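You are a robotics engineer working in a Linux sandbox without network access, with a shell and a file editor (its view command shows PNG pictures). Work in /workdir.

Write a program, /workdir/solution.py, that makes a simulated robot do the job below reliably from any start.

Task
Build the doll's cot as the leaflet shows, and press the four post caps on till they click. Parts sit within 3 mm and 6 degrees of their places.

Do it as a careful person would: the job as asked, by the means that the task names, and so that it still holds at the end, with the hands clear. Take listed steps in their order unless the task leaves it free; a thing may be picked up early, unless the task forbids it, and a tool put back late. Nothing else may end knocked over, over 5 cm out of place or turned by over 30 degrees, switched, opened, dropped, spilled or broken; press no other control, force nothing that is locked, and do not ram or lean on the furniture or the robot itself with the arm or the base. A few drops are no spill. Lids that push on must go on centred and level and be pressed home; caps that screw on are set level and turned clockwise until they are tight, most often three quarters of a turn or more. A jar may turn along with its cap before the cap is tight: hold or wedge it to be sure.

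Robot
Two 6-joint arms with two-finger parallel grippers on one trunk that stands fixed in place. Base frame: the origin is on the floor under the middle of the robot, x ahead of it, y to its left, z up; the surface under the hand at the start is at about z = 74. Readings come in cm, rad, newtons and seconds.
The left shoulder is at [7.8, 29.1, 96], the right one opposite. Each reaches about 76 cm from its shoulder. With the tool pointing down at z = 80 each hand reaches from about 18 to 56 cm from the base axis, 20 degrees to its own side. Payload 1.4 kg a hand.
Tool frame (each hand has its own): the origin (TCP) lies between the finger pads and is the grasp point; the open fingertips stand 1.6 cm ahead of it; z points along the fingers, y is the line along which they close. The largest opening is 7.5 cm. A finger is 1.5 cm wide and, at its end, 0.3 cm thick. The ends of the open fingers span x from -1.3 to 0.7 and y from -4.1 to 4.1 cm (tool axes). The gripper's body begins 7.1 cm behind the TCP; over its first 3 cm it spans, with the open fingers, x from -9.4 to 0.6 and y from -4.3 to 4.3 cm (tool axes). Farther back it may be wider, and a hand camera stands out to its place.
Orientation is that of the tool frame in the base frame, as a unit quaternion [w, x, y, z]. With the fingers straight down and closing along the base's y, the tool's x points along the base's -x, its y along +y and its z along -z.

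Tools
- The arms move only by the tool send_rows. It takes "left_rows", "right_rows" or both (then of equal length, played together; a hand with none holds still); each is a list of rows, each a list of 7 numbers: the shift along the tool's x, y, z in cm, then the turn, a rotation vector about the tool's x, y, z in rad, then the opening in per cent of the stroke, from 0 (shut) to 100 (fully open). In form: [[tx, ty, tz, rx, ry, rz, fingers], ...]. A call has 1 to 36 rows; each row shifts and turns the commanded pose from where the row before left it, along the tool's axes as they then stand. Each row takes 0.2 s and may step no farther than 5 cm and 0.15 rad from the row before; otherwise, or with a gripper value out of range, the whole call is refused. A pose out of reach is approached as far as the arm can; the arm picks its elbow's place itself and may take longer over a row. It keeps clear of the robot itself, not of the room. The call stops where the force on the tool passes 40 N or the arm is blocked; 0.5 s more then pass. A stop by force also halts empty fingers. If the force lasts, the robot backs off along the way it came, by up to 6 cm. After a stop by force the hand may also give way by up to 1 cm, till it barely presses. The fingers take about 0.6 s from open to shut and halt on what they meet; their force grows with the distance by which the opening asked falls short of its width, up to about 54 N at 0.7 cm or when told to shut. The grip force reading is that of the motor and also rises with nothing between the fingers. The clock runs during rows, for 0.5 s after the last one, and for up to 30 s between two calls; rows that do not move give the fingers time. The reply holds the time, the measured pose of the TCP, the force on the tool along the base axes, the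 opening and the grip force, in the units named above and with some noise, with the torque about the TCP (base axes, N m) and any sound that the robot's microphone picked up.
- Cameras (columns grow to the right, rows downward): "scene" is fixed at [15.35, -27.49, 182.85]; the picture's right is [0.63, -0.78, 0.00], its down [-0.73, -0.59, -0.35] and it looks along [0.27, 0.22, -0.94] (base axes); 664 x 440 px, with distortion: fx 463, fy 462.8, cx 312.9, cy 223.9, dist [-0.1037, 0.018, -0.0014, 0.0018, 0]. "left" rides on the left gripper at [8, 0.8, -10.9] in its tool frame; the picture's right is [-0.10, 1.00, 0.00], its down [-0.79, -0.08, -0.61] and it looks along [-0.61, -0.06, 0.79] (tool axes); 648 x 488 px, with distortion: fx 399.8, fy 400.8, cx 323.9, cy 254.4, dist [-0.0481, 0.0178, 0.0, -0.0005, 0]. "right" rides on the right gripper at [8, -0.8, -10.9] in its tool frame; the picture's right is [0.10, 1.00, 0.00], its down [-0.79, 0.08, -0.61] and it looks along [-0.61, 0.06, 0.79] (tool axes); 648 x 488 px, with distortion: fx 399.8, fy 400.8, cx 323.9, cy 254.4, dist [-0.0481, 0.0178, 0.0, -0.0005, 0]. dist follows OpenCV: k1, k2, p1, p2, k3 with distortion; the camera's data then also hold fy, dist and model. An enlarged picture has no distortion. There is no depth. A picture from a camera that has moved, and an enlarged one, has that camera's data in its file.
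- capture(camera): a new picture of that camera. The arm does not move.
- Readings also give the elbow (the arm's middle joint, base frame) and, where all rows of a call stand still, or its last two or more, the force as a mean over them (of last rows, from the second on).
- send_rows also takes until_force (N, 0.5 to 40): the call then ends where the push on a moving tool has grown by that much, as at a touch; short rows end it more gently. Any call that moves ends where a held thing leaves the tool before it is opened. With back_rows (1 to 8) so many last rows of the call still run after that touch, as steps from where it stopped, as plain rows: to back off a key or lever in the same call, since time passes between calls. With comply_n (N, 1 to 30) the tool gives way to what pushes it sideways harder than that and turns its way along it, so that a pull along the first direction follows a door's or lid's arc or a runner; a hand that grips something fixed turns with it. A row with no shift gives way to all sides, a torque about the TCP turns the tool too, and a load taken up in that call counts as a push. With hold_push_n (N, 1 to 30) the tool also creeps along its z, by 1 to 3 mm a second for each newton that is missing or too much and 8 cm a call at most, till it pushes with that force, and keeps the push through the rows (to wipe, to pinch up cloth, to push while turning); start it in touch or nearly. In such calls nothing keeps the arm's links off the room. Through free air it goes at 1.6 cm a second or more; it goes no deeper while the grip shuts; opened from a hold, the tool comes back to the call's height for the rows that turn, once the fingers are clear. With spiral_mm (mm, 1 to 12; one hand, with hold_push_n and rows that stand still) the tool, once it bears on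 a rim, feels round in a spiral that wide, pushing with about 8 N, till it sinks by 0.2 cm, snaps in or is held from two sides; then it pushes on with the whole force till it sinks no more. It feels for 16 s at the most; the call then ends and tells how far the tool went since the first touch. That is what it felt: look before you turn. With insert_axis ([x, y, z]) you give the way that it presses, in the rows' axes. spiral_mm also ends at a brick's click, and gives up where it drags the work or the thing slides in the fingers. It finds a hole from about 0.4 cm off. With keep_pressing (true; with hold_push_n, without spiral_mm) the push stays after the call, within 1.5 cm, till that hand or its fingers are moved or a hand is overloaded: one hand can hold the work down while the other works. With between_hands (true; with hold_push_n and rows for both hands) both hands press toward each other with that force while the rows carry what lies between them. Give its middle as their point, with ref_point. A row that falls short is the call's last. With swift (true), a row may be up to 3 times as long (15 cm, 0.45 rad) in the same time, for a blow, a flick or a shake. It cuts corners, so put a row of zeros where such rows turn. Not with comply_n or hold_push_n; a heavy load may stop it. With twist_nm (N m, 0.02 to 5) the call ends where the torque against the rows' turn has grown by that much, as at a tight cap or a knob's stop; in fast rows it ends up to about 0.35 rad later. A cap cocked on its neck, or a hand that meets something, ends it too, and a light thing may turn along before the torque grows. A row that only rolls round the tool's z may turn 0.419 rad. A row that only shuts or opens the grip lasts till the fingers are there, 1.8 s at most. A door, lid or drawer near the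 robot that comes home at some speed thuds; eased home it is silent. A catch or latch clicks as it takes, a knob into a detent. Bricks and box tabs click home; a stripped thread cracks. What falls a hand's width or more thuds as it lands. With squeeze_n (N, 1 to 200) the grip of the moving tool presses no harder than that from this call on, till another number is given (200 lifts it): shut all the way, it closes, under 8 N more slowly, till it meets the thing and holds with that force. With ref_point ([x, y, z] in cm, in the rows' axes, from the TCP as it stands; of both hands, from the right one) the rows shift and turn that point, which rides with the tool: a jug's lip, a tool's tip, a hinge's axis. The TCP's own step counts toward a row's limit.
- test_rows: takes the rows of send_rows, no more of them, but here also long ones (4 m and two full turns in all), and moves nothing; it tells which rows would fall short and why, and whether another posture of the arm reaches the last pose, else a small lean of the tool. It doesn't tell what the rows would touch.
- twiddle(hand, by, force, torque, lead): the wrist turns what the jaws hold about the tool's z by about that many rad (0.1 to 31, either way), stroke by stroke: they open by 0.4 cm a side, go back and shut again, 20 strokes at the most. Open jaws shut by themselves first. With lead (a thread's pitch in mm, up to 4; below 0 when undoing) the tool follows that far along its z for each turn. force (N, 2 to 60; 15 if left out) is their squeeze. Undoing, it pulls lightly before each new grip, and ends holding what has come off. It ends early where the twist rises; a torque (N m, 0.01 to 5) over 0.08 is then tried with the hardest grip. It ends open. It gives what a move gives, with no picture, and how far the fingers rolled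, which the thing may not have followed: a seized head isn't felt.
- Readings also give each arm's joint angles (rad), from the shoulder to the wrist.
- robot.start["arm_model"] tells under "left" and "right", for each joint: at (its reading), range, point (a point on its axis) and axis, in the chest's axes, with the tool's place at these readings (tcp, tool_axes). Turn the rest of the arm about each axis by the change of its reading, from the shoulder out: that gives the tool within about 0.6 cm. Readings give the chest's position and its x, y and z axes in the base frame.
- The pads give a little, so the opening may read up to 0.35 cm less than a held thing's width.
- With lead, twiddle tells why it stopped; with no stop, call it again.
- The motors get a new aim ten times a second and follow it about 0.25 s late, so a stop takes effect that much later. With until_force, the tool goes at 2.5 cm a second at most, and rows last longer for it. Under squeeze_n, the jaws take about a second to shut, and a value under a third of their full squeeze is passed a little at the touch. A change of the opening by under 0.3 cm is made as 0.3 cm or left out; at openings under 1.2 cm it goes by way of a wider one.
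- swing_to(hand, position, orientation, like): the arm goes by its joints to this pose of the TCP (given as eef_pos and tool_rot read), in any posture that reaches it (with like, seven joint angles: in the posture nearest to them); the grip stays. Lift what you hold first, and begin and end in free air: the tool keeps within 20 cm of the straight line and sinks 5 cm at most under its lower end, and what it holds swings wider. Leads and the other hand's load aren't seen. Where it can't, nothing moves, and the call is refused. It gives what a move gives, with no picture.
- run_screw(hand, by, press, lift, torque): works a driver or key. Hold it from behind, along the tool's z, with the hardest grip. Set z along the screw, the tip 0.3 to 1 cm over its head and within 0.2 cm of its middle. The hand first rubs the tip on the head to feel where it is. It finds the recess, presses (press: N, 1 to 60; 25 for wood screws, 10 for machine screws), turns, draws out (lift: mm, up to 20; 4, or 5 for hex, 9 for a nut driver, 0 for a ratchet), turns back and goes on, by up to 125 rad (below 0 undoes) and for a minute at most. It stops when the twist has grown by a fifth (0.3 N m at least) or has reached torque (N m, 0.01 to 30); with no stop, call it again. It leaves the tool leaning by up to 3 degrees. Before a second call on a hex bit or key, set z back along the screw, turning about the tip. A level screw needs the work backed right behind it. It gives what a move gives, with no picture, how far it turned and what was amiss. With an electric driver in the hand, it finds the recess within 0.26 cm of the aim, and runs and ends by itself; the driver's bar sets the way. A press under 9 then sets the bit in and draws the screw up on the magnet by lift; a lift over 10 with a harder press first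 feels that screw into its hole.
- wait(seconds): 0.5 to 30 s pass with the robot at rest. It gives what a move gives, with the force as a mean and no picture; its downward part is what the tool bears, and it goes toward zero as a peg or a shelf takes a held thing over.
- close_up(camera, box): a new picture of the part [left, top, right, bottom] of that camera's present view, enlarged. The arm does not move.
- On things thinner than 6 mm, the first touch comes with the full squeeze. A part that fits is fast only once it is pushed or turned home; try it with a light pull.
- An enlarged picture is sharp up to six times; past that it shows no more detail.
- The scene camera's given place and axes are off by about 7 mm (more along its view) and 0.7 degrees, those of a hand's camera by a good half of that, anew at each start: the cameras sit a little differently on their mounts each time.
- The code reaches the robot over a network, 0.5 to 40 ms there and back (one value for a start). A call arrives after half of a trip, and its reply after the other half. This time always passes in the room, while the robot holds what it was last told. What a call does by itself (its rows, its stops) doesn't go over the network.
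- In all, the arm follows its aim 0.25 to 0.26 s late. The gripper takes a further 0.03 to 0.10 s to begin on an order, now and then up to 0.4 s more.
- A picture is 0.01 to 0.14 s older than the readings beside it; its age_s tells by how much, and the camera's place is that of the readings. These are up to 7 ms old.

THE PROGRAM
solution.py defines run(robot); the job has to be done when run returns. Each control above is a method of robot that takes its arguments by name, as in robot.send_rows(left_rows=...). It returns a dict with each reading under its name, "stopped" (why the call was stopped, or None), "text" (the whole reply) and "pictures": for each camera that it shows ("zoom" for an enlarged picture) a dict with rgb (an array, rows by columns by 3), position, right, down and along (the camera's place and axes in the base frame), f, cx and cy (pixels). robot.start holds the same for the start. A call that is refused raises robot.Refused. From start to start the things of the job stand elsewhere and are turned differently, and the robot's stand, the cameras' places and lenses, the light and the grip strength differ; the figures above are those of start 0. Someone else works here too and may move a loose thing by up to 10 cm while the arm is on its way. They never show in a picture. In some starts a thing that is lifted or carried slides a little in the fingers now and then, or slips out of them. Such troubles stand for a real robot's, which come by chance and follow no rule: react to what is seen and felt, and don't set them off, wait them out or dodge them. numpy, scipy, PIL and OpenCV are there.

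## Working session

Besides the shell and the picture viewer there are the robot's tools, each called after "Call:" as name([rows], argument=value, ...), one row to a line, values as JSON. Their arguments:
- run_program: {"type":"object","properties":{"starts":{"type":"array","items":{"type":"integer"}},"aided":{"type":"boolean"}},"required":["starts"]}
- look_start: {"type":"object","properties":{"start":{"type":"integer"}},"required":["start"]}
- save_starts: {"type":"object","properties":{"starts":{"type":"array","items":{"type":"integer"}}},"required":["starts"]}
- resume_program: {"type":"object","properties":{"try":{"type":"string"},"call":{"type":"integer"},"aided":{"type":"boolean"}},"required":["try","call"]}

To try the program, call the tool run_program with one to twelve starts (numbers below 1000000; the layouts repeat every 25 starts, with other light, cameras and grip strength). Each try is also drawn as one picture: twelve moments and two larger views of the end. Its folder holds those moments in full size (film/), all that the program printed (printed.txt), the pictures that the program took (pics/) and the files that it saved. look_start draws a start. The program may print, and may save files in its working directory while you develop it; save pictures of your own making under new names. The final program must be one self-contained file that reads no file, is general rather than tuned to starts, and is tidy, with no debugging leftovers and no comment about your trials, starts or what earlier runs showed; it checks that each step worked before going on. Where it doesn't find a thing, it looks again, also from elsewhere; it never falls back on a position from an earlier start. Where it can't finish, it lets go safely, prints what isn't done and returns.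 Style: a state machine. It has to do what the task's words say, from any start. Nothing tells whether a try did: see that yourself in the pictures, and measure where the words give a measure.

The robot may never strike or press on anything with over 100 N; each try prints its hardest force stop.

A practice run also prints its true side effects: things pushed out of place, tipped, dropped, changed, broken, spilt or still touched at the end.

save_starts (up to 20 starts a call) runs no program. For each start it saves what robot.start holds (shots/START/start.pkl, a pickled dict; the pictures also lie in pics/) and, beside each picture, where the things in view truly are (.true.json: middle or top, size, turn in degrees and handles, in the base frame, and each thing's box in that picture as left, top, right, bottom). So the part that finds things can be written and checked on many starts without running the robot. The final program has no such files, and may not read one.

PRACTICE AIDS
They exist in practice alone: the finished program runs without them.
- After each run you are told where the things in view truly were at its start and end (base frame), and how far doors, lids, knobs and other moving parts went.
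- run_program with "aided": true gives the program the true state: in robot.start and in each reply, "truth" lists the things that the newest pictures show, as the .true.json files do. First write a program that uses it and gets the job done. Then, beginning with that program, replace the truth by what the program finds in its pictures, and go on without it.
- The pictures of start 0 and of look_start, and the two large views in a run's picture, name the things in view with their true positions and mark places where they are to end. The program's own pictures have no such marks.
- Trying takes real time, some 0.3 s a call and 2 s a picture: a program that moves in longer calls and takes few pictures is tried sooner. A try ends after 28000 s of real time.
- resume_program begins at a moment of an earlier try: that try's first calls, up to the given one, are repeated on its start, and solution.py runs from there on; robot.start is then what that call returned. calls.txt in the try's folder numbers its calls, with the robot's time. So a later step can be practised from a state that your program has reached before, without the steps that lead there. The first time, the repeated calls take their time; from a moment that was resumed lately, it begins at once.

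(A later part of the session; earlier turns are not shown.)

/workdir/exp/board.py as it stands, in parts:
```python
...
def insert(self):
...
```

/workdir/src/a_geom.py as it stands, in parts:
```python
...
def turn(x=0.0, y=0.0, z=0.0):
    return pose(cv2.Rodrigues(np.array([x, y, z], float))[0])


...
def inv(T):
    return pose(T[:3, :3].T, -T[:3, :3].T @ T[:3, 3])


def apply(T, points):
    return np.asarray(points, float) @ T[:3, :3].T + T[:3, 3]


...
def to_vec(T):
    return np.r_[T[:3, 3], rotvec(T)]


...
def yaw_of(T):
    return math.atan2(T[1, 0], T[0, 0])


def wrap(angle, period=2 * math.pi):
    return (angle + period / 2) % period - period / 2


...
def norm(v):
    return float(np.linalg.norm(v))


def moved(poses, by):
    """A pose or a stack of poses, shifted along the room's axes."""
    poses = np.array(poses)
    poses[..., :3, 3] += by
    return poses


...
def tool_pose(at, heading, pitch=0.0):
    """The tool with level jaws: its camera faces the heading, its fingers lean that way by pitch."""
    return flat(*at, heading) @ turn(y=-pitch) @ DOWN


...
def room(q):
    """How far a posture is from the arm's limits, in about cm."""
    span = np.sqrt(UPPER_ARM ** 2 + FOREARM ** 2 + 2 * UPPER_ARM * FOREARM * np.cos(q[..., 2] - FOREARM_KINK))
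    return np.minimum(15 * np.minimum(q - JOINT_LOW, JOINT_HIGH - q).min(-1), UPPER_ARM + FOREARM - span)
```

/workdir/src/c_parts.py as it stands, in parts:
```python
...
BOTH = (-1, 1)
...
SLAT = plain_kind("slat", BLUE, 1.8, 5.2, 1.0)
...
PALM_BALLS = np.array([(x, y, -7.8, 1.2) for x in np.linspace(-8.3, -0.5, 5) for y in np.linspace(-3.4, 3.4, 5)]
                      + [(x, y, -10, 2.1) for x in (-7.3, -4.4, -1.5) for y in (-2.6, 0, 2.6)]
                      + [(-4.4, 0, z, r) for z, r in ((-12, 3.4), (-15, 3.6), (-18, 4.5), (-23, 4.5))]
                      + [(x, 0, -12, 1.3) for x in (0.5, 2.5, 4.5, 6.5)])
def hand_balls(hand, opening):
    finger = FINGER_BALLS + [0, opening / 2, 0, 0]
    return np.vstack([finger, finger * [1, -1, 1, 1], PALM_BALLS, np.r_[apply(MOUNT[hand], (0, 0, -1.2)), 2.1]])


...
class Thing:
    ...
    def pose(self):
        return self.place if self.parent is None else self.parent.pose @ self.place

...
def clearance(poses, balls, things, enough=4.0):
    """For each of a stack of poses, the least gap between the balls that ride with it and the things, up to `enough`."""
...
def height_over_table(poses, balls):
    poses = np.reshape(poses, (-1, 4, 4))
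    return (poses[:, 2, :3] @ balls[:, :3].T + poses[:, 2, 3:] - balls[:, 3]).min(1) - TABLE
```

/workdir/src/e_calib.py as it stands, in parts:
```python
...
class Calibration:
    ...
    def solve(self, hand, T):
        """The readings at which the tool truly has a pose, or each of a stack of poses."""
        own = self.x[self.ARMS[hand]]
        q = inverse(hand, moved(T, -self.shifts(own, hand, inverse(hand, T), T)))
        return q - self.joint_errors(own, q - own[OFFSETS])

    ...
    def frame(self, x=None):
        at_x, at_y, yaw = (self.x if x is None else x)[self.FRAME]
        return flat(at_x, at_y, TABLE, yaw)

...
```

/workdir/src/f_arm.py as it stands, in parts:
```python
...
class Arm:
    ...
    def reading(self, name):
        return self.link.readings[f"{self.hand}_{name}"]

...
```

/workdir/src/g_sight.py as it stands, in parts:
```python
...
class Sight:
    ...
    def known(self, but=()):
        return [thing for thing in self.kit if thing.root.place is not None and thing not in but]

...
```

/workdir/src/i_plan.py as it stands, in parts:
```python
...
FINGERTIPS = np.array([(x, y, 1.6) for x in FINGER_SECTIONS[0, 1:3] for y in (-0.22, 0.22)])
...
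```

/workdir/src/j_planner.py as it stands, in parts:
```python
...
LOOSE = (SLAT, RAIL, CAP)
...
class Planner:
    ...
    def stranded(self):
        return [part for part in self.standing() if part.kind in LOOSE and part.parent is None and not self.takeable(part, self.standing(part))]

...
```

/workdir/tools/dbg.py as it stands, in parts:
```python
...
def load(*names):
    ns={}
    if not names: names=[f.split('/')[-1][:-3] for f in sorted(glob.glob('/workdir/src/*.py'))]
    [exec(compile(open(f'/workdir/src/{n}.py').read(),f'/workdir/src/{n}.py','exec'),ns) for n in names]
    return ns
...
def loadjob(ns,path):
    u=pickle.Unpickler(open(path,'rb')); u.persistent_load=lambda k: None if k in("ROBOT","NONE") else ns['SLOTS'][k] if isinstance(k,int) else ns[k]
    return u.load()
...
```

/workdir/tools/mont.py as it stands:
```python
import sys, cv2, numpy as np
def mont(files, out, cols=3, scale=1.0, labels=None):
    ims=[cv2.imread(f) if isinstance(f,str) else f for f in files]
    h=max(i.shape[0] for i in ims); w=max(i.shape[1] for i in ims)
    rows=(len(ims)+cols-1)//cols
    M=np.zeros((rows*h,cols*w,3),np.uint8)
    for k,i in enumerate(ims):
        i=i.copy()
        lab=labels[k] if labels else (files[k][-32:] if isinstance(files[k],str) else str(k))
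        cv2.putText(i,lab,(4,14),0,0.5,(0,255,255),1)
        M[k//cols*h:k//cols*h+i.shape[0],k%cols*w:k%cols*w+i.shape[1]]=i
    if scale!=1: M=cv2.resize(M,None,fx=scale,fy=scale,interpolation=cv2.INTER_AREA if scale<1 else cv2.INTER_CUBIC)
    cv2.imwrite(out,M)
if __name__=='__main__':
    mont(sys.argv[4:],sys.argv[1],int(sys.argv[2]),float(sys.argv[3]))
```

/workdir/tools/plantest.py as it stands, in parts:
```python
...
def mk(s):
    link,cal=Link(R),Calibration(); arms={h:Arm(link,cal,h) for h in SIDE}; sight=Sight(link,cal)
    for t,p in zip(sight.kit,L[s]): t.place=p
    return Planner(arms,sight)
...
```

```bash
cd /workdir; grep -v "^.*frame in" runs/025_start0/log.txt | cut -c1-190 | head -90
```

```text
[0 p0 0s] == survey
[28 p11 14s] == calibrate
[50 p19 15s] == choose
[50 p19 15s] == approach right slat [ 69. -46.] to [ 54.8 -47.9  73.9] pitch 1.00 at [-0.9  1.   2.3] cost 6.6
[53 p20 15s]   loose slat 20 n=134 0.93 0.91 0.89 x=0.4
[55 p21 15s]   loose slat 21 n=134 0.93 0.91 0.56 x=0.5
[55 p21 15s] change [-0.509  0.133 -0.145 -0.001 -0.001  0.003]
[55 p21 15s] == drag
[58 p21 15s] touch [-0.005 -0.189  0.042  0.025 -0.017 -0.032] [-1.8, -0.3, 4.7]
[59 p21 15s] drawn [ 0.291 -0.61   0.888 -0.077 -0.072 -0.11 ] [4.0, 0.6, -1.0]
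[64 p22 16s]   loose slat 22 None
[66 p23 16s]   loose slat 23 None
[68 p24 16s]   loose slat 24 n=129 0.95 0.92 0.91 x=0.1
[68 p24 16s] dragged [13.58  -2.534  0.032 -0.    -0.     0.004]
[68 p24 16s] == choose
[68 p24 16s] == approach right slat [ 68. -46.] to [ 54.6 -48.   74. ] pitch 1.00 at [-0.9  1.   2.3] cost 6.5
[71 p25 17s]   loose slat 25 n=134 0.94 0.92 0.89 x=0.2
[73 p26 17s]   loose slat 26 n=134 0.94 0.91 0.57 x=0.5
[73 p26 17s] change [-0.344  0.208 -0.163 -0.001 -0.001  0.   ]
[73 p26 17s] == drag
[76 p26 17s] touch [ 0.002 -0.075  0.041  0.023 -0.008  0.   ] [-4.7, 0.1, 4.8]
[77 p26 17s] drawn [ 0.224 -0.692  0.903 -0.096 -0.064 -0.112] [4.4, 0.6, -1.7]
[82 p27 17s]   loose slat 27 None
[84 p28 17s]   loose slat 28 None
[86 p29 18s]   loose slat 29 n=133 0.93 0.90 0.88 x=0.1
[86 p29 18s] dragged [13.762 -2.497  0.01  -0.    -0.    -0.001]
[86 p29 18s] == choose
[86 p29 18s] == approach right slat [ 68. -46.] to [ 54.6 -48.   74. ] pitch 1.00 at [-0.9  1.   2.3] cost 6.5
[89 p30 18s]   loose slat 30 n=134 0.96 0.95 0.91 x=0.3
[91 p31 18s]   loose slat 31 n=133 0.92 0.90 0.56 x=0.5
[91 p31 18s] change [-0.385  0.223 -0.186 -0.001 -0.    -0.001]
[91 p31 18s] == drag
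[94 p31 18s] touch [-0.138 -0.118  0.023  0.011  0.059 -0.012] [-0.9, -0.2, 4.4]
[95 p31 18s] drawn [ 0.348 -0.64   0.912 -0.097 -0.092 -0.112] [3.7, 0.8, -1.3]
[100 p32 18s]   loose slat 32 n=35 0.83 0.77 0.33 x=0.3
[100 p32 18s] dragged [16.704  0.431  0.051 -0.    -0.     1.492]
[100 p32 18s] == choose
[100 p32 25s] == approach right frame [ 43. -12.] to [39.5 -8.5 74. ] pitch 0.00 at [0.4 5.9 4.2] cost 2.0
[105 p34 26s] change [-0.002  0.007  0.     0.     0.     0.   ]
[105 p34 26s] == grip
[108 p34 26s] grasp miss [ 0.01   0.005  0.085  0.004 -0.003  0.025]
[110 p34 26s] opening 3.19 3.2
[111 p34 26s] == set_down
[120 p35 26s] set down [0.101 0.416 0.    0.    0.    0.002]
[120 p35 26s] == choose
[120 p35 27s] == approach right slat [ 29. -32.] to [-6.8  0.   3.8] pitch 0.15 at [0.  3.  1.8] cost 3.1
[123 p36 27s]   loose slat 36 n=79 0.99 0.99 0.92 x=0.1
[125 p37 27s]   loose slat 37 n=104 1.00 1.00 1.00 x=0.0
[125 p37 27s] change [ 0.064 -0.115  0.129  0.001  0.    -0.003]
[125 p37 27s] == grip
[128 p37 27s] grasp miss [ 0.094 -0.042  0.003 -0.012  0.013 -0.008]
[130 p37 27s] opening 3.5 3.6
[131 p37 27s] == carry right slat [ 28. -32.] to [-6.8  0.   3.8] pitch 0.15 at [0.  3.  1.8] cost 3.1
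[135 p39 28s]   held in 39 n=89 0.97 0.96 0.91 x=0.5 [-0.046  0.004  0.007 -0.001  0.    -0.003] ERR (array([-0.05, -0.07, -0.05]), 3)
[137 p40 28s]   held in 40 n=89 0.94 0.94 0.77 x=0.1 [-0.05   0.004  0.009 -0.     0.    -0.003] ERR (array([-0.02,  0.04, -0.1 ]), 0)
[137 p40 28s] == enter
[144 p41 28s]   held in 41 n=89 0.99 0.99 0.95 x=0.1 [-0.049  0.003  0.004 -0.     0.    -0.003] ERR (array([-0.06, -0.01, -0.04]), 0)
[144 p41 28s] miss [ 0.042  0.012  0.001  0.008 -0.006  0.009] seen [ 0.033  0.086  0.041  0.014 -0.014  0.018]
[149 p41 28s]   press -0.04447880633163659
[152 p42 28s]   held in 42 n=89 0.97 0.96 0.86 x=0.1 [-0.048  0.003  0.002 -0.     0.001 -0.003] ERR (array([-0.01,  0.04, -0.06]), 1)
[157 p43 28s]   held in 43 n=90 0.99 0.99 0.95 x=0.1 [-0.046  0.003 -0.001  0.     0.001 -0.003] ERR (array([-0.05, -0.  , -0.02]), 1)
[157 p43 28s] miss [0.018 0.06  0.016 0.006 0.013 0.004] seen [ 0.047 -0.021  0.016  0.004  0.011 -0.003]
[162 p43 28s]   press -1.198949183147829
[162 p43 28s] == seat
[163 p43 28s]   down 0.030157643036318404
[164 p43 28s]   home -0.17621063028281014 [-1.1, 0.3, 4.4] 
[167 p43 28s] == check
[168 p44 28s] placed 82 1.0 [ 0.001 -0.017 -0.092  0.002  0.011  0.001] (array([ 0.02, -0.07,  0.  ]), 0) 
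[168 p44 28s] == choose
[168 p44 29s] == approach right slat [ 70. -42.] to [0.  0.  3.8] pitch 0.75 at [0.  3.  1.7] cost 4.5
[172 p45 29s]   loose slat 45 n=134 0.90 0.86 0.81 x=0.2
[172 p45 29s] change [-3.337  3.116 -0.138  0.001  0.    -1.5  ]
[172 p45 29s] == choose
[172 p45 29s] == approach right slat [ 68. -46.] to [ 49.3 -48.9  73.9] pitch 1.00 at [-1.3  0.4  2.3] cost 7.5
[175 p46 30s]   loose slat 46 n=134 0.92 0.89 0.87 x=0.1
[177 p47 30s]   loose slat 47 n=128 0.91 0.88 0.58 x=0.6
[177 p47 30s] change [ 0.131  0.316 -0.283 -0.001 -0.002  0.013]
[177 p47 30s] == drag
[180 p47 30s] touch [ 0.041  0.007 -0.034  0.001  0.028  0.029] [-4.2, -0.4, 6.3]
[182 p47 30s] drawn [ 0.842 -0.587  0.862 -0.115 -0.196 -0.016] [2.6, 0.0, -3.0]
[187 p48 30s]   loose slat 48 None
[189 p49 30s]   loose slat 49 n=51 0.92 0.89 0.74 x=0.3
[189 p49 30s] dragged [18.317 -3.094  0.115 -0.    -0.     0.146]
[189 p49 30s] == choose
[189 p49 30s] == approach right slat [ 68. -46.] to [ 58.  -43.5  74. ] pitch 1.00 at [-1.3  0.4  2.3] cost 6.0
[192 p50 30s]   loose slat 50 n=134 0.93 0.90 0.89 x=0.5
[194 p51 31s]   loose slat 51 n=118 0.97 0.95 0.61 x=0.4
[194 p51 31s] change [ 0.508 -0.005 -0.412 -0.001 -0.001 -0.136]
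[194 p51 31s] == drag
[197 p51 31s] touch [-0.053 -0.02  -0.041  0.014  0.058  0.017] [-2.2, -0.3, 5.7]
```

View /workdir/runs/025_start0/film.png

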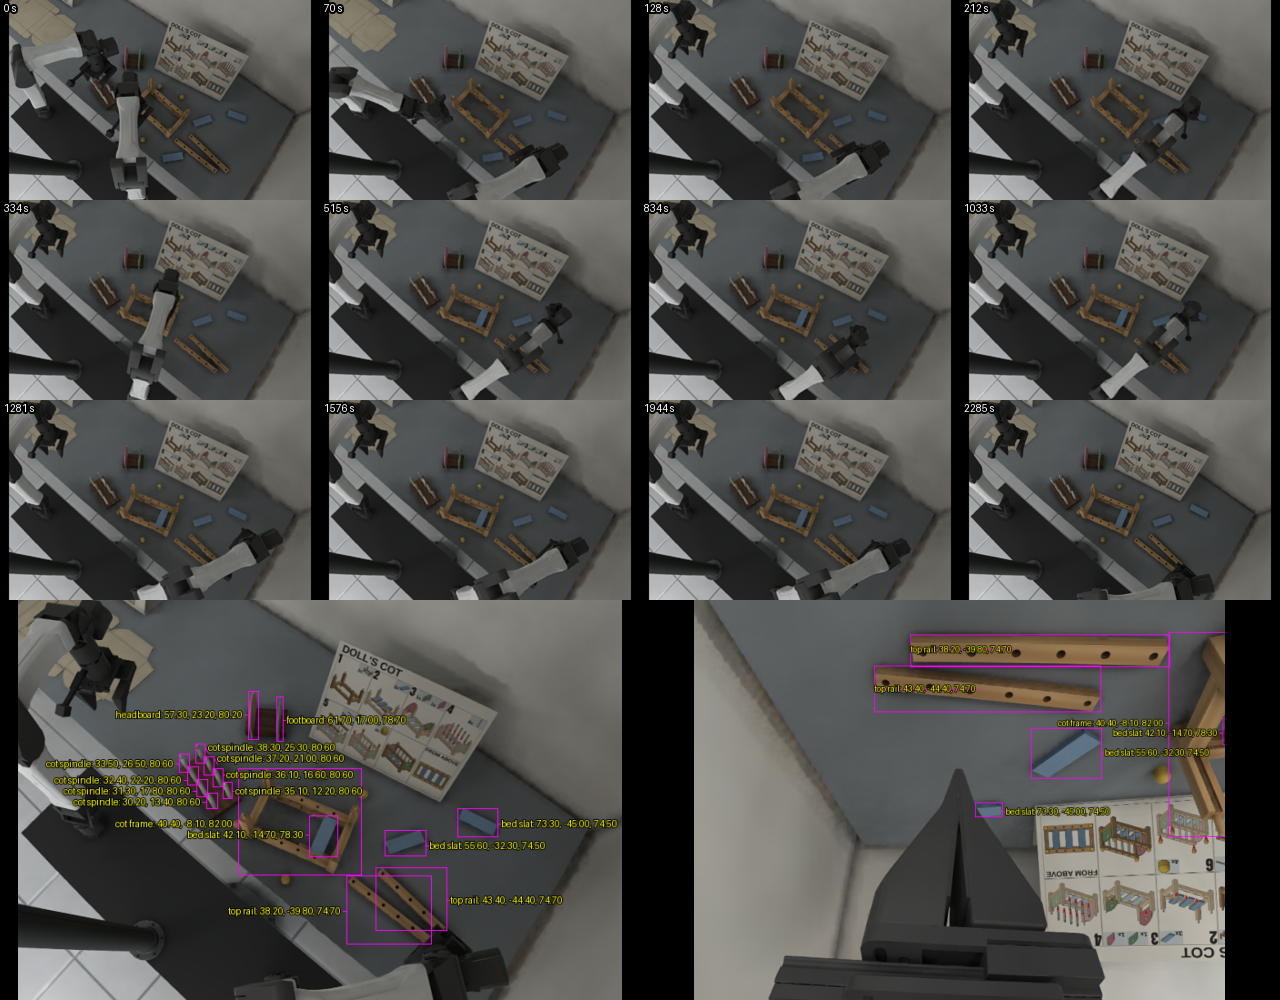

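```bash
cd /workdir && cat > /tmp/r.py <<'E'
import sys; sys.argv=['x']
exec(open('/workdir/tools/plantest.py').read())
P=mk(0); arm=P.arms['right']
for roll in (0,math.pi/4,math.pi/2):
  for lean in (0.55,0.75,0.9,1.0,1.1,1.2,1.3,1.4):
    T=tool_pose((0,0,0),0,lean)@turn(z=roll); tips=apply(T,FINGERTIPS)
    rs=np.arange(55,85,.25); Ps=np.array([moved(T,np.r_[6+r,-30,74.3]-np.r_[tips.mean(0)[:2],tips[:,2].min()]) for r in rs])
    rm=room(arm.solve(Ps)); 
    print(f"roll {roll:.1f} lean {lean} reach0.8 {rs[rm>0.8].max(initial=0)} reach0.2 {rs[rm>0.2].max(initial=0)} handgap {height_over_table(Ps[:1],hand_balls('right',0)[-90:])[0]:.1f} {height_over_table(Ps[:1],PALM_BALLS)[0]:.1f} cam {height_over_table(Ps[:1],hand_balls('right',0)[-1:])[0]:.1f}")
for s in range(24):
    P=mk(s); o=[]
    for t in P.sight.kit:
        if t.kind in LOOSE:
            v=t.pose[:2,3]-(6,-30); d=norm(v)
            if d>58: o.append(f"{t.kind.name[-4:]} {d:.0f} a{np.degrees(wrap(yaw_of(t.pose)+(math.pi/2 if t.kind is SLAT else 0)-math.atan2(v[1],v[0]),math.pi)):.0f}{'*' if t in P.stranded() else ''}")
    print(s,o)
E
python3 /tmp/r.py
```

```text
roll 0.0 lean 0.55 reach0.8 61.75 reach0.2 62.25 handgap 3.1 7.4 cam 5.3
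roll 0.0 lean 0.75 reach0.8 66.25 reach0.2 67.0 handgap 2.4 4.8 cam 2.4
roll 0.0 lean 0.9 reach0.8 69.5 reach0.2 70.0 handgap 0.1 2.7 cam 0.1
roll 0.0 lean 1.0 reach0.8 71.0 reach0.2 71.75 handgap -1.5 1.3 cam -1.5
roll 0.0 lean 1.1 reach0.8 72.5 reach0.2 73.25 handgap -3.1 -0.2 cam -3.1
roll 0.0 lean 1.2 reach0.8 73.75 reach0.2 74.25 handgap -4.6 -1.7 cam -4.6
roll 0.0 lean 1.3 reach0.8 74.5 reach0.2 75.25 handgap -6.2 -3.2 cam -6.2
roll 0.0 lean 1.4 reach0.8 75.0 reach0.2 75.5 handgap -7.7 -4.7 cam -7.7
roll 0.8 lean 0.55 reach0.8 62.75 reach0.2 63.5 handgap 2.9 6.3 cam 6.4
roll 0.8 lean 0.75 reach0.8 67.25 reach0.2 67.75 handgap 2.5 4.9 cam 3.7
roll 0.8 lean 0.9 reach0.8 70.0 reach0.2 70.75 handgap 1.6 3.7 cam 1.6
roll 0.8 lean 1.0 reach0.8 71.75 reach0.2 72.25 handgap 0.2 2.9 cam 0.2
roll 0.8 lean 1.1 reach0.8 73.0 reach0.2 73.5 handgap -1.3 1.5 cam -1.3
roll 0.8 lean 1.2 reach0.8 74.0 reach0.2 74.5 handgap -2.8 0.1 cam -2.8
roll 0.8 lean 1.3 reach0.8 74.5 reach0.2 75.25 handgap -4.3 -1.3 cam -4.3
roll 0.8 lean 1.4 reach0.8 74.75 reach0.2 75.5 handgap -5.7 -2.8 cam -5.7
roll 1.6 lean 0.55 reach0.8 65.5 reach0.2 66.0 handgap 2.4 5.5 cam 9.3
roll 1.6 lean 0.75 reach0.8 69.25 reach0.2 70.0 handgap 1.9 3.8 cam 7.6
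roll 1.6 lean 0.9 reach0.8 71.75 reach0.2 72.25 handgap 1.6 2.5 cam 6.1
roll 1.6 lean 1.0 reach0.8 73.0 reach0.2 73.5 handgap 1.3 1.5 cam 4.9
roll 1.6 lean 1.1 reach0.8 73.75 reach0.2 74.5 handgap 0.5 0.5 cam 3.7
roll 1.6 lean 1.2 reach0.8 74.25 reach0.2 75.0 handgap -0.5 -0.5 cam 2.5
roll 1.6 lean 1.3 reach0.8 74.5 reach0.2 75.0 handgap -1.4 -1.4 cam 1.2
roll 1.6 lean 1.4 reach0.8 74.25 reach0.2 74.75 handgap -2.4 -2.4 cam -0.2
0 ['slat 65 a-57*']
1 [' cap 59 a-22']
2 ['rail 69 a10', ' cap 65 a-42']
3 ['slat 66 a26', 'slat 61 a12']
4 ['slat 62 a9*', 'slat 60 a11', ' cap 60 a-7']
5 ['slat 64 a-44*']
6 []
7 []
8 []
9 ['slat 61 a21', ' cap 66 a-43', ' cap 64 a-29']
10 ['slat 68 a-34*', 'slat 68 a71*', ' cap 68 a-43', ' cap 78 a-41']
11 []
12 ['slat 59 a-18', 'slat 60 a-53', ' cap 69 a-37*']
13 ['slat 60 a-84*', ' cap 64 a-24*']
14 ['slat 59 a7']
15 []
16 ['slat 58 a26']
17 []
18 ['slat 67 a-6', 'slat 71 a45*']
19 []
20 ['slat 66 a24', 'slat 59 a-2']
21 ['rail 67 a-71*', 'slat 62 a48', ' cap 58 a5']
22 ['slat 61 a-22']
23 ['rail 61 a-48', 'slat 65 a-6']
```

```bash
cd /workdir && grep -v "frame in\|held in" runs/025_start9/log.txt | cut -c1-170 | sed -n 4,60p
```

```text
[51 p19 22s] == approach right slat [ 52. -29.] to [-6.8 -0.   3.8] pitch 0.45 at [0.  0.  1.8] cost 1.7
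[54 p20 22s]   loose slat 20 n=77 0.88 0.86 0.62 x=0.7
[54 p20 22s] change [-0.193  3.439 -0.075  0.001 -0.    -0.015]
[54 p20 22s] == choose
[54 p20 22s] == approach right slat [ 55. -40.] to [-6.8 -0.   3.8] pitch 0.45 at [0.  0.  1.8] cost 2.3
[57 p21 23s]   loose slat 21 n=111 0.92 0.91 0.75 x=0.2
[59 p22 23s]   loose slat 22 n=80 0.99 0.99 0.93 x=0.3
[59 p22 23s] change [ 0.072 -0.156 -0.221 -0.     0.     0.   ]
[59 p22 23s] == grip
[63 p22 23s] grasp miss [ 0.001 -0.082 -0.029 -0.022 -0.01   0.017]
[65 p22 23s] opening 3.47 3.6
[66 p22 23s] == carry right slat [ 55. -40.] to [-6.8 -0.   3.8] pitch 0.45 at [0.  0.  1.8] cost 2.3
[72 p25 23s] == enter
[78 p26 23s] miss [-0.019 -0.027 -0.027 -0.032  0.002 -0.003] seen [ 0.032  0.042  0.056 -0.018 -0.013 -0.002]
[83 p26 23s]   press -0.6200759047114957
[83 p26 23s] == seat
[84 p26 23s]   down 0.6346362528588685
[85 p26 23s]   home 0.5077083494627743 [-1.5, -1.4, 11.5] 
[86 p26 23s]   home 0.03054995992610543 [0.8, -0.9, 14.1] 
[89 p26 23s] == check
[90 p27 23s] placed 82 0.33 [-0.001 -0.003 -0.134 -0.002  0.005 -0.001] (array([ 0.05, -0.15, -0.6 ]), 7) 
[90 p27 23s] == choose
[90 p27 24s] == approach right slat [ 63. -52.] to [0.  0.  3.8] pitch 0.75 at [0.  0.  1.7] cost 1.9
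[94 p28 24s]   loose slat 28 n=112 0.86 0.84 0.48 x=0.3
[96 p29 24s]   loose slat 29 n=100 0.89 0.89 0.33 x=1.7
[96 p29 24s] change [-0.576 -7.812 -0.542  0.001  0.     0.   ]
[96 p29 24s] == choose
[96 p29 25s] == approach right slat [ 49. -29.] to [-0.   0.   3.8] pitch 0.30 at [0.  0.  1.8] cost 1.3
[100 p30 25s]   loose slat 30 n=78 0.91 0.89 0.71 x=0.1
[102 p31 25s]   loose slat 31 n=79 1.00 1.00 1.00 x=0.3
[102 p31 25s] change [ 0.205  0.155 -0.137 -0.001  0.     0.   ]
[102 p31 25s] == grip
[107 p31 25s] grasp miss [-0.075 -0.091 -0.007 -0.001 -0.003 -0.005]
[109 p31 25s] opening 3.49 3.6
[110 p31 25s] == carry right slat [ 49. -29.] to [-0.   0.   3.8] pitch 0.30 at [0.  0.  1.8] cost 1.3
[116 p34 25s] == enter
[123 p35 26s] miss [-0.028 -0.141  0.001 -0.008 -0.006 -0.027] seen [-0.075 -0.039  0.013 -0.005 -0.009 -0.01 ]
[128 p35 26s]   press -1.3795138790970582
[128 p35 26s] == seat
[129 p35 26s]   down -0.083990303735888
[130 p35 26s]   home -0.14764445799200132 [-0.1, -0.1, 5.4] 
[133 p35 26s] == check
[134 p36 26s] placed 82 1.0 [ 0.007 -0.038 -0.049  0.005  0.001  0.   ] (array([-0.,  0.,  0.]), 0) 
[134 p36 26s] == choose
[134 p36 26s] TROUBLE there is no way to go on
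[134 p36 26s] == recover
[136 p36 26s] == choose
[136 p36 27s] TROUBLE there is no way to go on
[136 p36 27s] == recover
[138 p36 27s] == choose
[138 p36 27s] TROUBLE there is no way to go on
[138 p36 27s] == recover
[140 p36 27s] == choose
[140 p36 28s] TROUBLE there is no way to go on
[140 p36 28s] == recover
[142 p36 28s] == choose
[142 p36 28s] TROUBLE there is no way to go on
```

```bash
cd /workdir && grep -v "frame in\|held in" runs/025_start21/log.txt | cut -c1-170 | awk '/approach right top rail/||/approach left foot/{f=1} f' | head -70; grep -v "frame in\|held in" runs/025_start21/log.txt | grep "press\|placed\|home"
```

```text
[179 p44 42s] == approach right top rail [ 70. -48.] to [ 55.9 -50.1  74. ] pitch 1.00 at [0.4 1.3 2.7] cost 7.2
[183 p45 42s]   loose top rail 45 n=365 0.99 0.99 0.96 x=0.2
[185 p46 42s]   loose top rail 46 n=248 0.99 0.99 0.92 x=0.5
[185 p46 42s] change [ 0.242 -0.011 -0.325  0.     0.003  0.01 ]
[185 p46 42s] == drag
[188 p46 42s] touch [-0.076  0.023  0.015  0.036  0.045  0.004] [-2.4, -0.4, 4.9]
[189 p46 42s] drawn [ 0.74  -0.935  1.406 -0.106 -0.209 -0.092] [3.0, 0.4, -1.3]
[194 p47 43s]   loose top rail 47 n=243 1.00 0.99 0.99 x=0.3
[194 p47 43s] dragged [  0.876 -13.511  -0.125   0.      0.      0.004]
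[194 p47 43s] == choose
[194 p47 43s] == approach right top rail [ 69. -48.] to [ 55.5 -50.1  73.8] pitch 1.00 at [0.4 1.3 2.7] cost 7.1
[197 p48 43s]   loose top rail 48 n=373 1.00 1.00 1.00 x=0.2
[199 p49 43s]   loose top rail 49 n=250 0.99 0.98 0.96 x=0.4
[199 p49 43s] change [ 0.288 -0.18  -0.215  0.001  0.003  0.002]
[199 p49 43s] == drag
[202 p49 43s] touch [-0.072  0.135 -0.018  0.028  0.065  0.   ] [-4.2, 1.2, 4.7]
[203 p49 43s] drawn [ 0.758 -0.873  1.242 -0.102 -0.194 -0.084] [3.6, 0.1, -1.5]
[208 p50 44s]   loose top rail 50 n=236 1.00 1.00 1.00 x=0.6
[208 p50 44s] dragged [  0.833 -13.955   0.032  -0.      0.     -0.004]
[208 p50 44s] == choose
[208 p50 44s] == approach right top rail [ 69. -48.] to [ 55.5 -50.1  73.9] pitch 1.00 at [0.4 1.3 2.7] cost 7.1
[211 p51 44s]   loose top rail 51 n=373 1.00 1.00 1.00 x=0.2
[213 p52 44s]   loose top rail 52 n=256 1.00 0.99 0.97 x=0.4
[213 p52 44s] change [ 0.291 -0.101 -0.236  0.001  0.003  0.001]
[213 p52 44s] == drag
[216 p52 44s] touch [-0.003  0.05  -0.018  0.013  0.024  0.001] [-3.5, 0.9, 4.9]
[217 p52 44s] drawn [ 0.948 -0.773  1.28  -0.094 -0.207 -0.058] [3.7, -0.7, -1.5]
[222 p53 45s]   loose top rail 53 n=242 1.00 1.00 1.00 x=0.3
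[222 p53 45s] dragged [  0.852 -13.71    0.029  -0.      0.     -0.003]
[222 p53 45s] == choose
[222 p53 45s] == approach right top rail [ 69. -48.] to [ 55.2 -50.1  73.9] pitch 1.00 at [0.4 1.3 2.7] cost 7.0
[225 p54 45s]   loose top rail 54 n=373 0.99 0.99 0.99 x=0.2
[227 p55 45s]   loose top rail 55 n=247 0.99 0.99 0.96 x=0.5
[227 p55 45s] change [ 0.33  -0.164 -0.298  0.     0.004 -0.001]
[227 p55 45s] == drag
[230 p55 45s] touch [ 0.009  0.02  -0.041 -0.003  0.009 -0.002] [-3.6, 0.7, 4.7]
[231 p55 45s] drawn [ 0.887 -0.877  1.303 -0.115 -0.179 -0.053] [3.9, -0.2, -0.4]
[236 p56 45s]   loose top rail 56 n=240 1.00 1.00 1.00 x=0.4
[236 p56 45s] dragged [  0.984 -13.833  -0.01    0.      0.     -0.004]
[236 p56 45s] == choose
[236 p56 46s] == approach right top rail [ 69. -48.] to [ 55.1 -50.   73.9] pitch 1.00 at [0.4 1.3 2.7] cost 7.0
[239 p57 46s]   loose top rail 57 n=373 1.00 1.00 1.00 x=0.2
[241 p58 46s]   loose top rail 58 n=263 0.97 0.96 0.65 x=0.5
[241 p58 46s] change [ 0.242 -0.155 -0.267  0.001  0.003  0.004]
[241 p58 46s] == drag
[244 p58 46s] touch [ 0.18  -0.007 -0.03   0.026 -0.    -0.01 ] [-4.1, 2.4, 4.4]
[245 p58 46s] drawn [ 0.879 -0.856  1.312 -0.103 -0.201 -0.066] [2.8, -0.2, -2.4]
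[250 p59 46s]   loose top rail 59 n=242 1.00 1.00 1.00 x=0.3
[250 p59 46s] dragged [  1.007 -13.79   -0.051   0.     -0.     -0.003]
[250 p59 46s] == choose
[250 p59 46s] == approach right top rail [ 69. -48.] to [ 54.9 -50.   73.8] pitch 1.00 at [0.4 1.3 2.7] cost 7.0
[253 p60 47s]   loose top rail 60 n=373 1.00 1.00 1.00 x=0.1
[255 p61 47s]   loose top rail 61 n=256 0.99 0.98 0.97 x=0.5
[255 p61 47s] change [ 0.257 -0.061 -0.197  0.001  0.003  0.005]
[255 p61 47s] == drag
[258 p61 47s] touch [-0.127 -0.167 -0.007  0.011  0.015 -0.022] [-3.0, 0.0, 4.9]
[259 p61 47s] drawn [ 0.96  -0.856  1.227 -0.117 -0.215 -0.073] [1.8, 0.1, -2.1]
[264 p62 47s]   loose top rail 62 n=233 1.00 1.00 1.00 x=0.5
[264 p62 47s] dragged [  1.02  -13.62    0.055  -0.      0.      0.003]
[264 p62 47s] == choose
[264 p62 47s] == approach right top rail [ 68. -48.] to [ 54.5 -49.9  73.9] pitch 1.00 at [0.4 1.3 2.7] cost 7.0
[267 p63 48s]   loose top rail 63 n=373 1.00 1.00 1.00 x=0.1
[269 p64 48s]   loose top rail 64 n=256 0.99 0.98 0.97 x=0.4
[269 p64 48s] change [ 0.295 -0.17  -0.235  0.001  0.003  0.004]
[269 p64 48s] == drag
[272 p64 48s] touch [ 0.183 -0.019 -0.023 -0.012 -0.001  0.01 ] [-2.8, 0.2, 3.8]
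[273 p64 48s] drawn [ 1.088 -0.857  1.304 -0.112 -0.243 -0.078] [1.7, -0.7, -1.8]
[278 p65 48s]   loose top rail 65 n=238 0.99 0.99 0.98 x=0.5
[278 p65 48s] dragged [  1.065 -13.85   -0.022  -0.     -0.     -0.002]
[278 p65 48s] == choose
[102 p29 39s]   press -1.2665038554424626
[104 p29 39s]   home -0.2018923089310647 [-1.5, -1.6, 3.9] 
[108 p30 39s] placed 82 1.0 [-0.001 -0.051 -0.072  0.009  0.006  0.   ] (array([ 0.1, -0.1,  0. ]), 0) 
[138 p36 40s]   press -1.1232730485714455
[140 p36 40s]   home -0.21440380028271022 [-0.2, 0.7, 8.1] 
[144 p37 40s] placed 80 1.0 [ 0.002 -0.046 -0.044  0.004 -0.002 -0.002] (array([ 0.1, -0.1,  0. ]), 0) 
[173 p43 42s]   press -1.316559260866424
[175 p43 42s]   home -0.10010330412281121 [2.5, 1.8, 3.3] 
[179 p44 42s] placed 82 1.0 [-0.005  0.006 -0.033  0.002  0.008  0.005] (array([-0. , -0.1,  0. ]), 0) 
```

```bash
cd /workdir && grep -v "frame in\|held in" runs/025_start12/log.txt | cut -c1-150 | sed -n 4,125p | grep -v "== choose\|change\|grasp miss\|== grip\|  loose"
```

```text
[48 p19 21s] == search
[50 p20 46s] == approach right slat [ 64. -47.] to [ 61. -41.  74.] pitch 0.75 at [0.  3.  1.7] cost 3.1
[63 p22 46s] opening 3.48 3.6
[64 p22 46s] == set_down
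[75 p24 47s] set down [-0.091  0.456 -0.071  0.001 -0.     0.008]
[75 p24 47s] == approach right frame [53. -4.] to [49.5 -6.  74. ] pitch 0.45 at [5.2 5.9 4.3] cost 4.1
[87 p26 48s] opening 3.19 3.2
[88 p26 48s] == set_down
[97 p27 48s] set down [-0.099  0.513  0.    -0.     0.    -0.001]
[97 p27 73s] == approach right post cap [ 45. -20.] to [ 37. -17.  74.] pitch 0.75 at [0.  0.  1.8] cost 3.7
[104 p29 74s] STOPPED stopped in row 4 (right hand): the force on the tool passed its limit at 40 N (the readings are from after the stop); the comman
[105 p29 74s] TROUBLE the right arm stopped in row 4 (right hand): the force on the tool passed its limit at 40 N (the readings are from after the sto
[105 p29 74s] == recover
[109 p29 75s] == approach right post cap [ 45. -19.] to [ 37. -17.  74.] pitch 0.75 at [0.  0.  1.8] cost 5.2
[119 p31 75s] STOPPED stopped in row 2 (right hand): the force on the tool passed its limit at 40 N (the readings are from after the stop); the comman
[120 p31 75s] TROUBLE the right arm stopped in row 2 (right hand): the force on the tool passed its limit at 40 N (the readings are from after the sto
[120 p31 75s] == recover
[127 p31 76s] == approach right post cap [ 45. -19.] to [ 40. -17.  74.] pitch 0.75 at [0.  0.  1.8] cost 5.8
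[139 p33 76s] opening 2.18 2.3
[140 p33 76s] == set_down
[151 p35 77s] set down [-0.13  -0.138 -0.015  0.    -0.     0.005]
[151 p35 78s] == approach right slat [ 65. -34.] to [0.  0.  3.8] pitch 0.75 at [0.  1.5 1.7] cost 3.4
[162 p37 78s] opening 3.48 3.6
[163 p37 78s] == carry right slat [ 65. -34.] to [0.  0.  3.8] pitch 0.75 at [0.  1.5 1.7] cost 3.4
[169 p40 78s] == enter
[173 p41 79s] miss [-0.025 -0.042 -0.025 -0.01   0.006 -0.   ] seen [ 0.097 -0.17   0.061 -0.003 -0.007 -0.021]
[178 p42 79s] miss [ 0.015  0.044  0.043  0.018 -0.    -0.013] seen [ 0.047 -0.024  0.063  0.017 -0.003 -0.017]
[183 p42 79s]   press -1.418229585810576
[183 p42 79s] == seat
[184 p42 79s]   down -0.025762466746741097
[185 p42 79s]   home -0.17818075799830524 [0.9, 1.2, 0.4] 
[188 p42 79s] == check
[189 p43 79s] placed 80 1.0 [ 0.025 -0.036 -0.064  0.003  0.    -0.   ] (array([ 0.03, -0.14,  0.  ]), 0) 
[189 p43 80s] == approach right slat [ 61. -41.] to [ 6.8 -0.   3.8] pitch 0.45 at [0.  0.  1.8] cost 2.3
[200 p45 80s] opening 3.48 3.6
[201 p45 80s] == carry right slat [ 60. -41.] to [ 6.8 -0.   3.8] pitch 0.45 at [0.  0.  1.8] cost 2.3
[207 p48 80s] == enter
[213 p49 81s] miss [ 0.088  0.014  0.099  0.002 -0.013 -0.013] seen [ 0.133  0.027  0.176  0.007 -0.024 -0.014]
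[218 p50 81s] miss [-0.011  0.18  -0.011  0.025 -0.006 -0.008] seen [ 0.127 -0.019 -0.013  0.021 -0.008 -0.035]
[223 p51 81s] miss [ 0.025 -0.018 -0.001 -0.002 -0.002 -0.003] seen [-0.003 -0.009 -0.016 -0.003  0.003 -0.003]
[228 p51 81s]   press -1.366895281342974
[228 p51 81s] == seat
[229 p51 81s]   down -0.022998210492019666
[230 p51 81s]   home -0.11109479257710575 [0.5, 0.7, 3.0] 
[233 p51 81s] == check
[234 p52 81s] placed 82 1.0 [ 0.003 -0.008 -0.056  0.002  0.005  0.001] (array([-0.05, -0.08,  0.  ]), 0) 
[234 p52 82s] TROUBLE there is no way to go on
[234 p52 82s] == recover
[236 p52 83s] TROUBLE there is no way to go on
[236 p52 83s] == recover
[238 p52 84s] TROUBLE there is no way to go on
[238 p52 84s] == recover
[240 p52 85s] TROUBLE there is no way to go on
[240 p52 85s] == recover
[242 p52 86s] TROUBLE there is no way to go on
[242 p52 86s] == recover
[244 p52 86s] TROUBLE there is no way to go on
[244 p52 86s] == recover
[246 p52 87s] TROUBLE there is no way to go on
[246 p52 87s] == recover
[248 p52 88s] TROUBLE there is no way to go on
[248 p52 88s] == recover
[250 p52 89s] TROUBLE there is no way to go on
[250 p52 89s] == recover
[252 p52 90s] TROUBLE there is no way to go on
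[252 p52 90s] == give_up
[252 p52 90s] end
```

```bash
cd /workdir && sed -n '/97 p27 73s\] == approach/,/140 p33/p' runs/025_start12/log.txt | cut -c1-200; grep -v "frame in" runs/025_start21/log.txt | awk '/approach left foot/{f=1} f' | cut -c1-170 | head -32
```

```text
[97 p27 73s] == approach right post cap [ 45. -20.] to [ 37. -17.  74.] pitch 0.75 at [0.  0.  1.8] cost 3.7
[100 p28 73s] frame in 28 right 613 0.93 0.89 0.84 x=0.8 [49.091 -6.321  2.094]
[100 p28 73s]   loose post cap 28 n=68 1.00 1.00 1.00 x=0.0
[102 p29 73s] frame in 29 right 219 0.73 0.60 0.39 x=1.9 [49.071 -6.257  2.095]
[102 p29 74s]   loose post cap 29 n=72 1.00 1.00 1.00 x=0.2
[102 p29 74s] change [ 0.144  0.13  -0.064  0.     0.    -0.001]
[102 p29 74s] == grip
[104 p29 74s] STOPPED stopped in row 4 (right hand): the force on the tool passed its limit at 40 N (the readings are from after the stop); the commanded pose is now the measured one
[105 p29 74s] TROUBLE the right arm stopped in row 4 (right hand): the force on the tool passed its limit at 40 N (the readings are from after the stop); the commanded pose is now the measured one
[105 p29 74s] == recover
[109 p29 74s] == choose
[109 p29 75s] == approach right post cap [ 45. -19.] to [ 37. -17.  74.] pitch 0.75 at [0.  0.  1.8] cost 5.2
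[113 p30 75s] frame in 30 right 733 0.92 0.88 0.83 x=1.7 [49.084 -6.264  2.096]
[113 p30 75s]   loose post cap 30 n=68 1.00 1.00 1.00 x=0.2
[115 p31 75s] frame in 31 right 224 0.79 0.67 0.56 x=1.3 [49.078 -6.238  2.097]
[115 p31 75s]   loose post cap 31 n=72 1.00 1.00 1.00 x=0.2
[115 p31 75s] change [-0.06   0.061 -0.016 -0.     0.     0.006]
[115 p31 75s] == grip
[119 p31 75s] STOPPED stopped in row 2 (right hand): the force on the tool passed its limit at 40 N (the readings are from after the stop); the commanded pose is now the measured one
[120 p31 75s] TROUBLE the right arm stopped in row 2 (right hand): the force on the tool passed its limit at 40 N (the readings are from after the stop); the commanded pose is now the measured one
[120 p31 75s] == recover
[127 p31 75s] == choose
[127 p31 76s] == approach right post cap [ 45. -19.] to [ 40. -17.  74.] pitch 0.75 at [0.  0.  1.8] cost 5.8
[131 p32 76s] frame in 32 right 712 0.93 0.90 0.84 x=0.3 [49.8   -6.238  2.141]
[131 p32 76s]   loose post cap 32 n=68 1.00 1.00 1.00 x=0.3
[133 p33 76s] frame in 33 right 234 0.79 0.70 0.47 x=2.0 [49.743 -6.152  2.143]
[133 p33 76s]   loose post cap 33 n=71 1.00 1.00 1.00 x=0.2
[133 p33 76s] change [ 0.056 -0.127  0.02  -0.    -0.     0.001]
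[133 p33 76s] == grip
[137 p33 76s] grasp miss [-0.017 -0.057  0.013 -0.004 -0.014 -0.011]
[139 p33 76s] opening 2.18 2.3
[140 p33 76s] == set_down
[320 p74 52s] == approach left footboard [67.  6.] to [ 24. -12.  87.] pitch 1.10 at [0.  0.  7.1] cost 13.5
[324 p75 52s]   loose board rack 75 n=336 0.96 0.94 0.87 x=0.2
[326 p76 53s]   loose board rack 76 None
[326 p76 53s] change [ 0.073  0.099 -0.126  0.     0.    -0.004]
[326 p76 53s] == grip
[331 p76 53s] grasp miss [ 0.211 -0.009  0.306 -0.028 -0.03   0.013]
[333 p76 53s] opening 0.51 0.6
[334 p76 53s] == hand_over left footboard [66.  6.] to [ 24. -12.  87.] pitch 1.10 at [0.  0.  7.1] cost 13.5
[342 p76 53s] grasp miss [ 0.23  -0.328 -0.011 -0.08  -0.046 -0.033]
[344 p76 53s] opening 0.0 0.6
[344 p76 53s] TROUBLE the fingers missed the footboard
[344 p76 53s] == recover
[347 p76 53s] == choose
[347 p76 54s] == hand_over left footboard [23. -5.] to [ 24. -12.  87.] pitch 1.10 at [0.  0.  7.1] cost 12.9
[356 p76 54s] grasp miss [-0.136 -0.16  -0.12   0.039  0.01  -0.034]
[358 p76 54s] opening 0.0 0.6
[358 p76 54s] TROUBLE the fingers missed the footboard
[358 p76 54s] == recover
[361 p76 54s] == choose
[361 p76 55s] == hand_over left footboard [24. -6.] to [ 24. -12.  87.] pitch 1.10 at [0.  0.  7.1] cost 13.1
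[370 p76 55s] grasp miss [ 0.125 -0.221  0.181 -0.038 -0.022 -0.04 ]
[372 p76 55s] opening 0.0 0.6
[372 p76 55s] TROUBLE the fingers missed the footboard
[372 p76 55s] == recover
[375 p76 55s] == choose
[375 p76 56s] == hand_over left footboard [23. -6.] to [ 24. -12.  87.] pitch 1.10 at [0.  0.  7.1] cost 12.8
[384 p76 56s] grasp miss [ 0.083  0.092 -0.42   0.048  0.06   0.012]
[386 p76 56s] opening 0.0 0.6
[386 p76 56s] TROUBLE the fingers missed the footboard
[386 p76 56s] == recover
[389 p76 56s] == choose
[389 p76 56s] == hand_over left footboard [23. -7.] to [ 24. -12.  87.] pitch 1.10 at [0.  0.  7.1] cost 13.2
```

View /workdir/runs/025_start12/film.png

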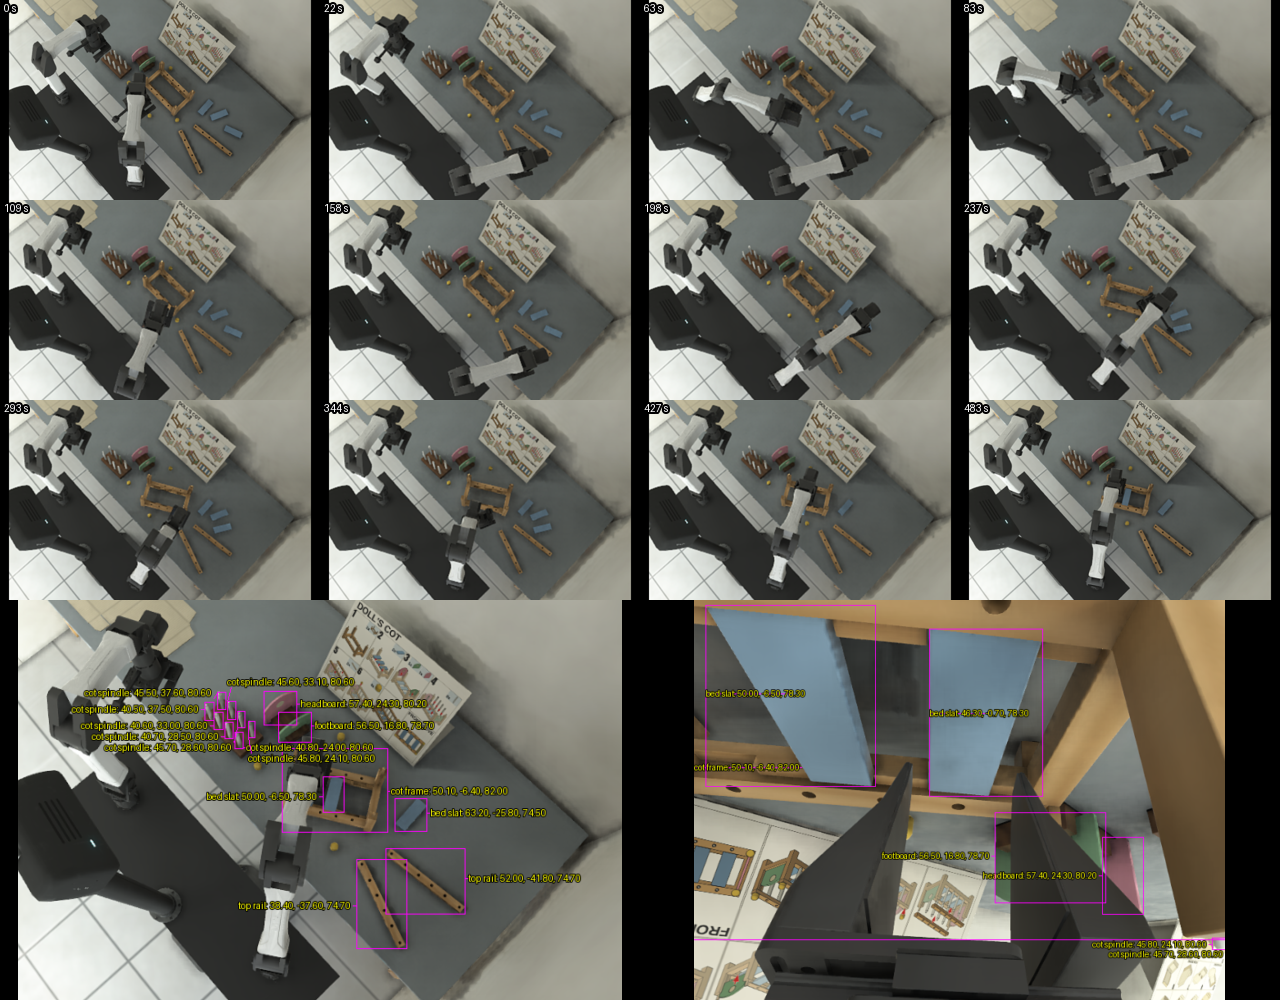

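```bash
cd /workdir && cat > /tmp/a.py <<'E'
import sys; sys.path.insert(0,'/workdir/tools')
from dbg import *
ns=load(); globals().update(ns)
for f in ('0105_recover','0120_recover'):
    job,_,_=loadjob(ns,f'runs/025_start12/state_{f}.pk'); e=job.errand; arm=e.arm
    goal=e.thing.pose@e.grasp; print('pose-goal',to_vec(inv(goal)@arm.pose),(arm.pose-goal)[:3,3],'force',arm.reading('ft_force'),arm.reading('moment'), 'heading',math.atan2(-goal[1,0],-goal[0,0]),arm.q)
    B=hand_balls(arm.hand,arm.opening)
    for t in job.sight.known(but=[e.thing]):
        g=np.array([clearance(arm.pose,b[None],[t],9)[0] for b in B]); 
        if g.min()<5: 
            k=np.argsort(g)[:2]; print(t.kind.name,g[k],B[k].round(1).tolist(),apply(inv(t.pose),apply(arm.pose,B[k[0],:3])))
    print('table',height_over_table(arm.pose,B), 'posts in tool', [apply(inv(arm.pose)@job.frame.pose,(sx*11.9,sy*6.4,16)).round(1) for sx in BOTH for sy in BOTH])
    print(job.link.readings['text'][:600])
E
python3 /tmp/a.py; ls runs/025_start12/film | head -20
```

```text
pose-goal [-1.733 -0.285 -1.416  0.009 -0.017 -0.003] [ 0.379 -0.172  2.217] force [-0.5, -0.2, -1.0] [-0.01, -0.07, 0.02] heading 0.3276338365172396 [ 0.247  0.473  2.333 -0.452  1.526 -0.135]
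frame [-0.063 -0.035] [[-0.6, 2.2, 1.5, 0.1], [-1.0, 2.3, 1.0, 0.2]] [-8.088  7.571  3.301]
top rail [4.872 4.875] [[0.1, -2.8, -2.1, 0.5], [0.1, -2.6, -1.5, 0.4]] [16.188 -2.567  5.49 ]
table [2.391] posts in tool [array([-19.8,   1.2,   2.4]), array([-10.8,  -1.4,  -6.3]), array([-16.6,  24.5,  -1.1]), array([-7.5, 21.9, -9.7])]
t: 275.1
left_eef_pos: [27.76, 40.26, 99.46]
left_tool_rot: [0.0, -0.24, 0.971, -0.006]
left_ft_force: [-0.4, 0.0, -0.2]
left_moment: [-0.03, 0.01, 0.01]
left_opening: 7.49
left_finger_force: 0.1
left_joint angles: [-0.454, 0.051, 0.0, 1.717, 1.377, 1.559, 0.031]
left_elbow: [9.01, 31.52, 122.39]
right_eef_pos: [46.42, -19.65, 78.3]
right_tool_rot: [0.382, -0.184, 0.905, 0.042]
right_ft_force: [-0.5, -0.2, -1.0]
right_moment: [-0.01, -0.07, 0.02]
right_opening: 4.2
right_finger_force: 0.0
right_joint angles: [0.248, 0.473, 0.0, 2.335, -0.454, 1.525, -0.134]
right_elbow: [19.59, -26.62, 119.49]
pose-goal [-1.363 -0.385  0.216  0.013 -0.042 -0.002] [1.207 0.011 0.77 ] force [0.0, -1.1, 0.0] [0.01, -0.02, -0.01] heading 0.3340002049938045 [ 0.247  0.547  2.323 -0.542  1.525 -0.136]
frame [-0.697 -0.655] [[-1.7, 2.4, -0.0, 0.3], [-2.1, 2.5, -0.5, 0.3]] [-8.021  7.068  3.699]
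top rail [4.222 4.271] [[-0.1, -3.1, -3.6, 0.8], [-0.0, -2.9, -2.8, 0.6]] [15.818 -2.67   5.183]
table [0.941] posts in tool [array([-20.3,   1.1,   1.3]), array([-11.5,  -1.4,  -7.6]), array([-17.1,  24.5,  -2.2]), array([ -8.3,  21.9, -11.2])]
t: 299.2
left_eef_pos: [27.78, 40.24, 99.45]
left_tool_rot: [0.0, -0.239, 0.971, -0.006]
left_ft_force: [0.2, 0.3, 0.2]
left_moment: [0.05, -0.02, -0.02]
left_opening: 7.49
left_finger_force: 0.1
left_joint angles: [-0.452, 0.049, 0.0, 1.719, 1.375, 1.56, 0.031]
left_elbow: [8.99, 31.39, 122.4]
right_eef_pos: [47.23, -19.42, 76.88]
right_tool_rot: [0.394, -0.184, 0.9, 0.043]
right_ft_force: [0.0, -1.1, 0.0]
right_moment: [0.01, -0.02, -0.01]
right_opening: 4.2
right_finger_force: 0.1
right_joint angles: [0.248, 0.546, 0.0, 2.323, -0.541, 1.525, -0.138]
right_elbow: [21.19, -26.1, 118.6]
chest 
00_0s.png
01_22s.png
02_63s.png
03_83s.png
04_109s.png
05_158s.png
06_198s.png
07_237s.png
08_293s.png
09_344s.png
10_427s.png
11_483s.png
```

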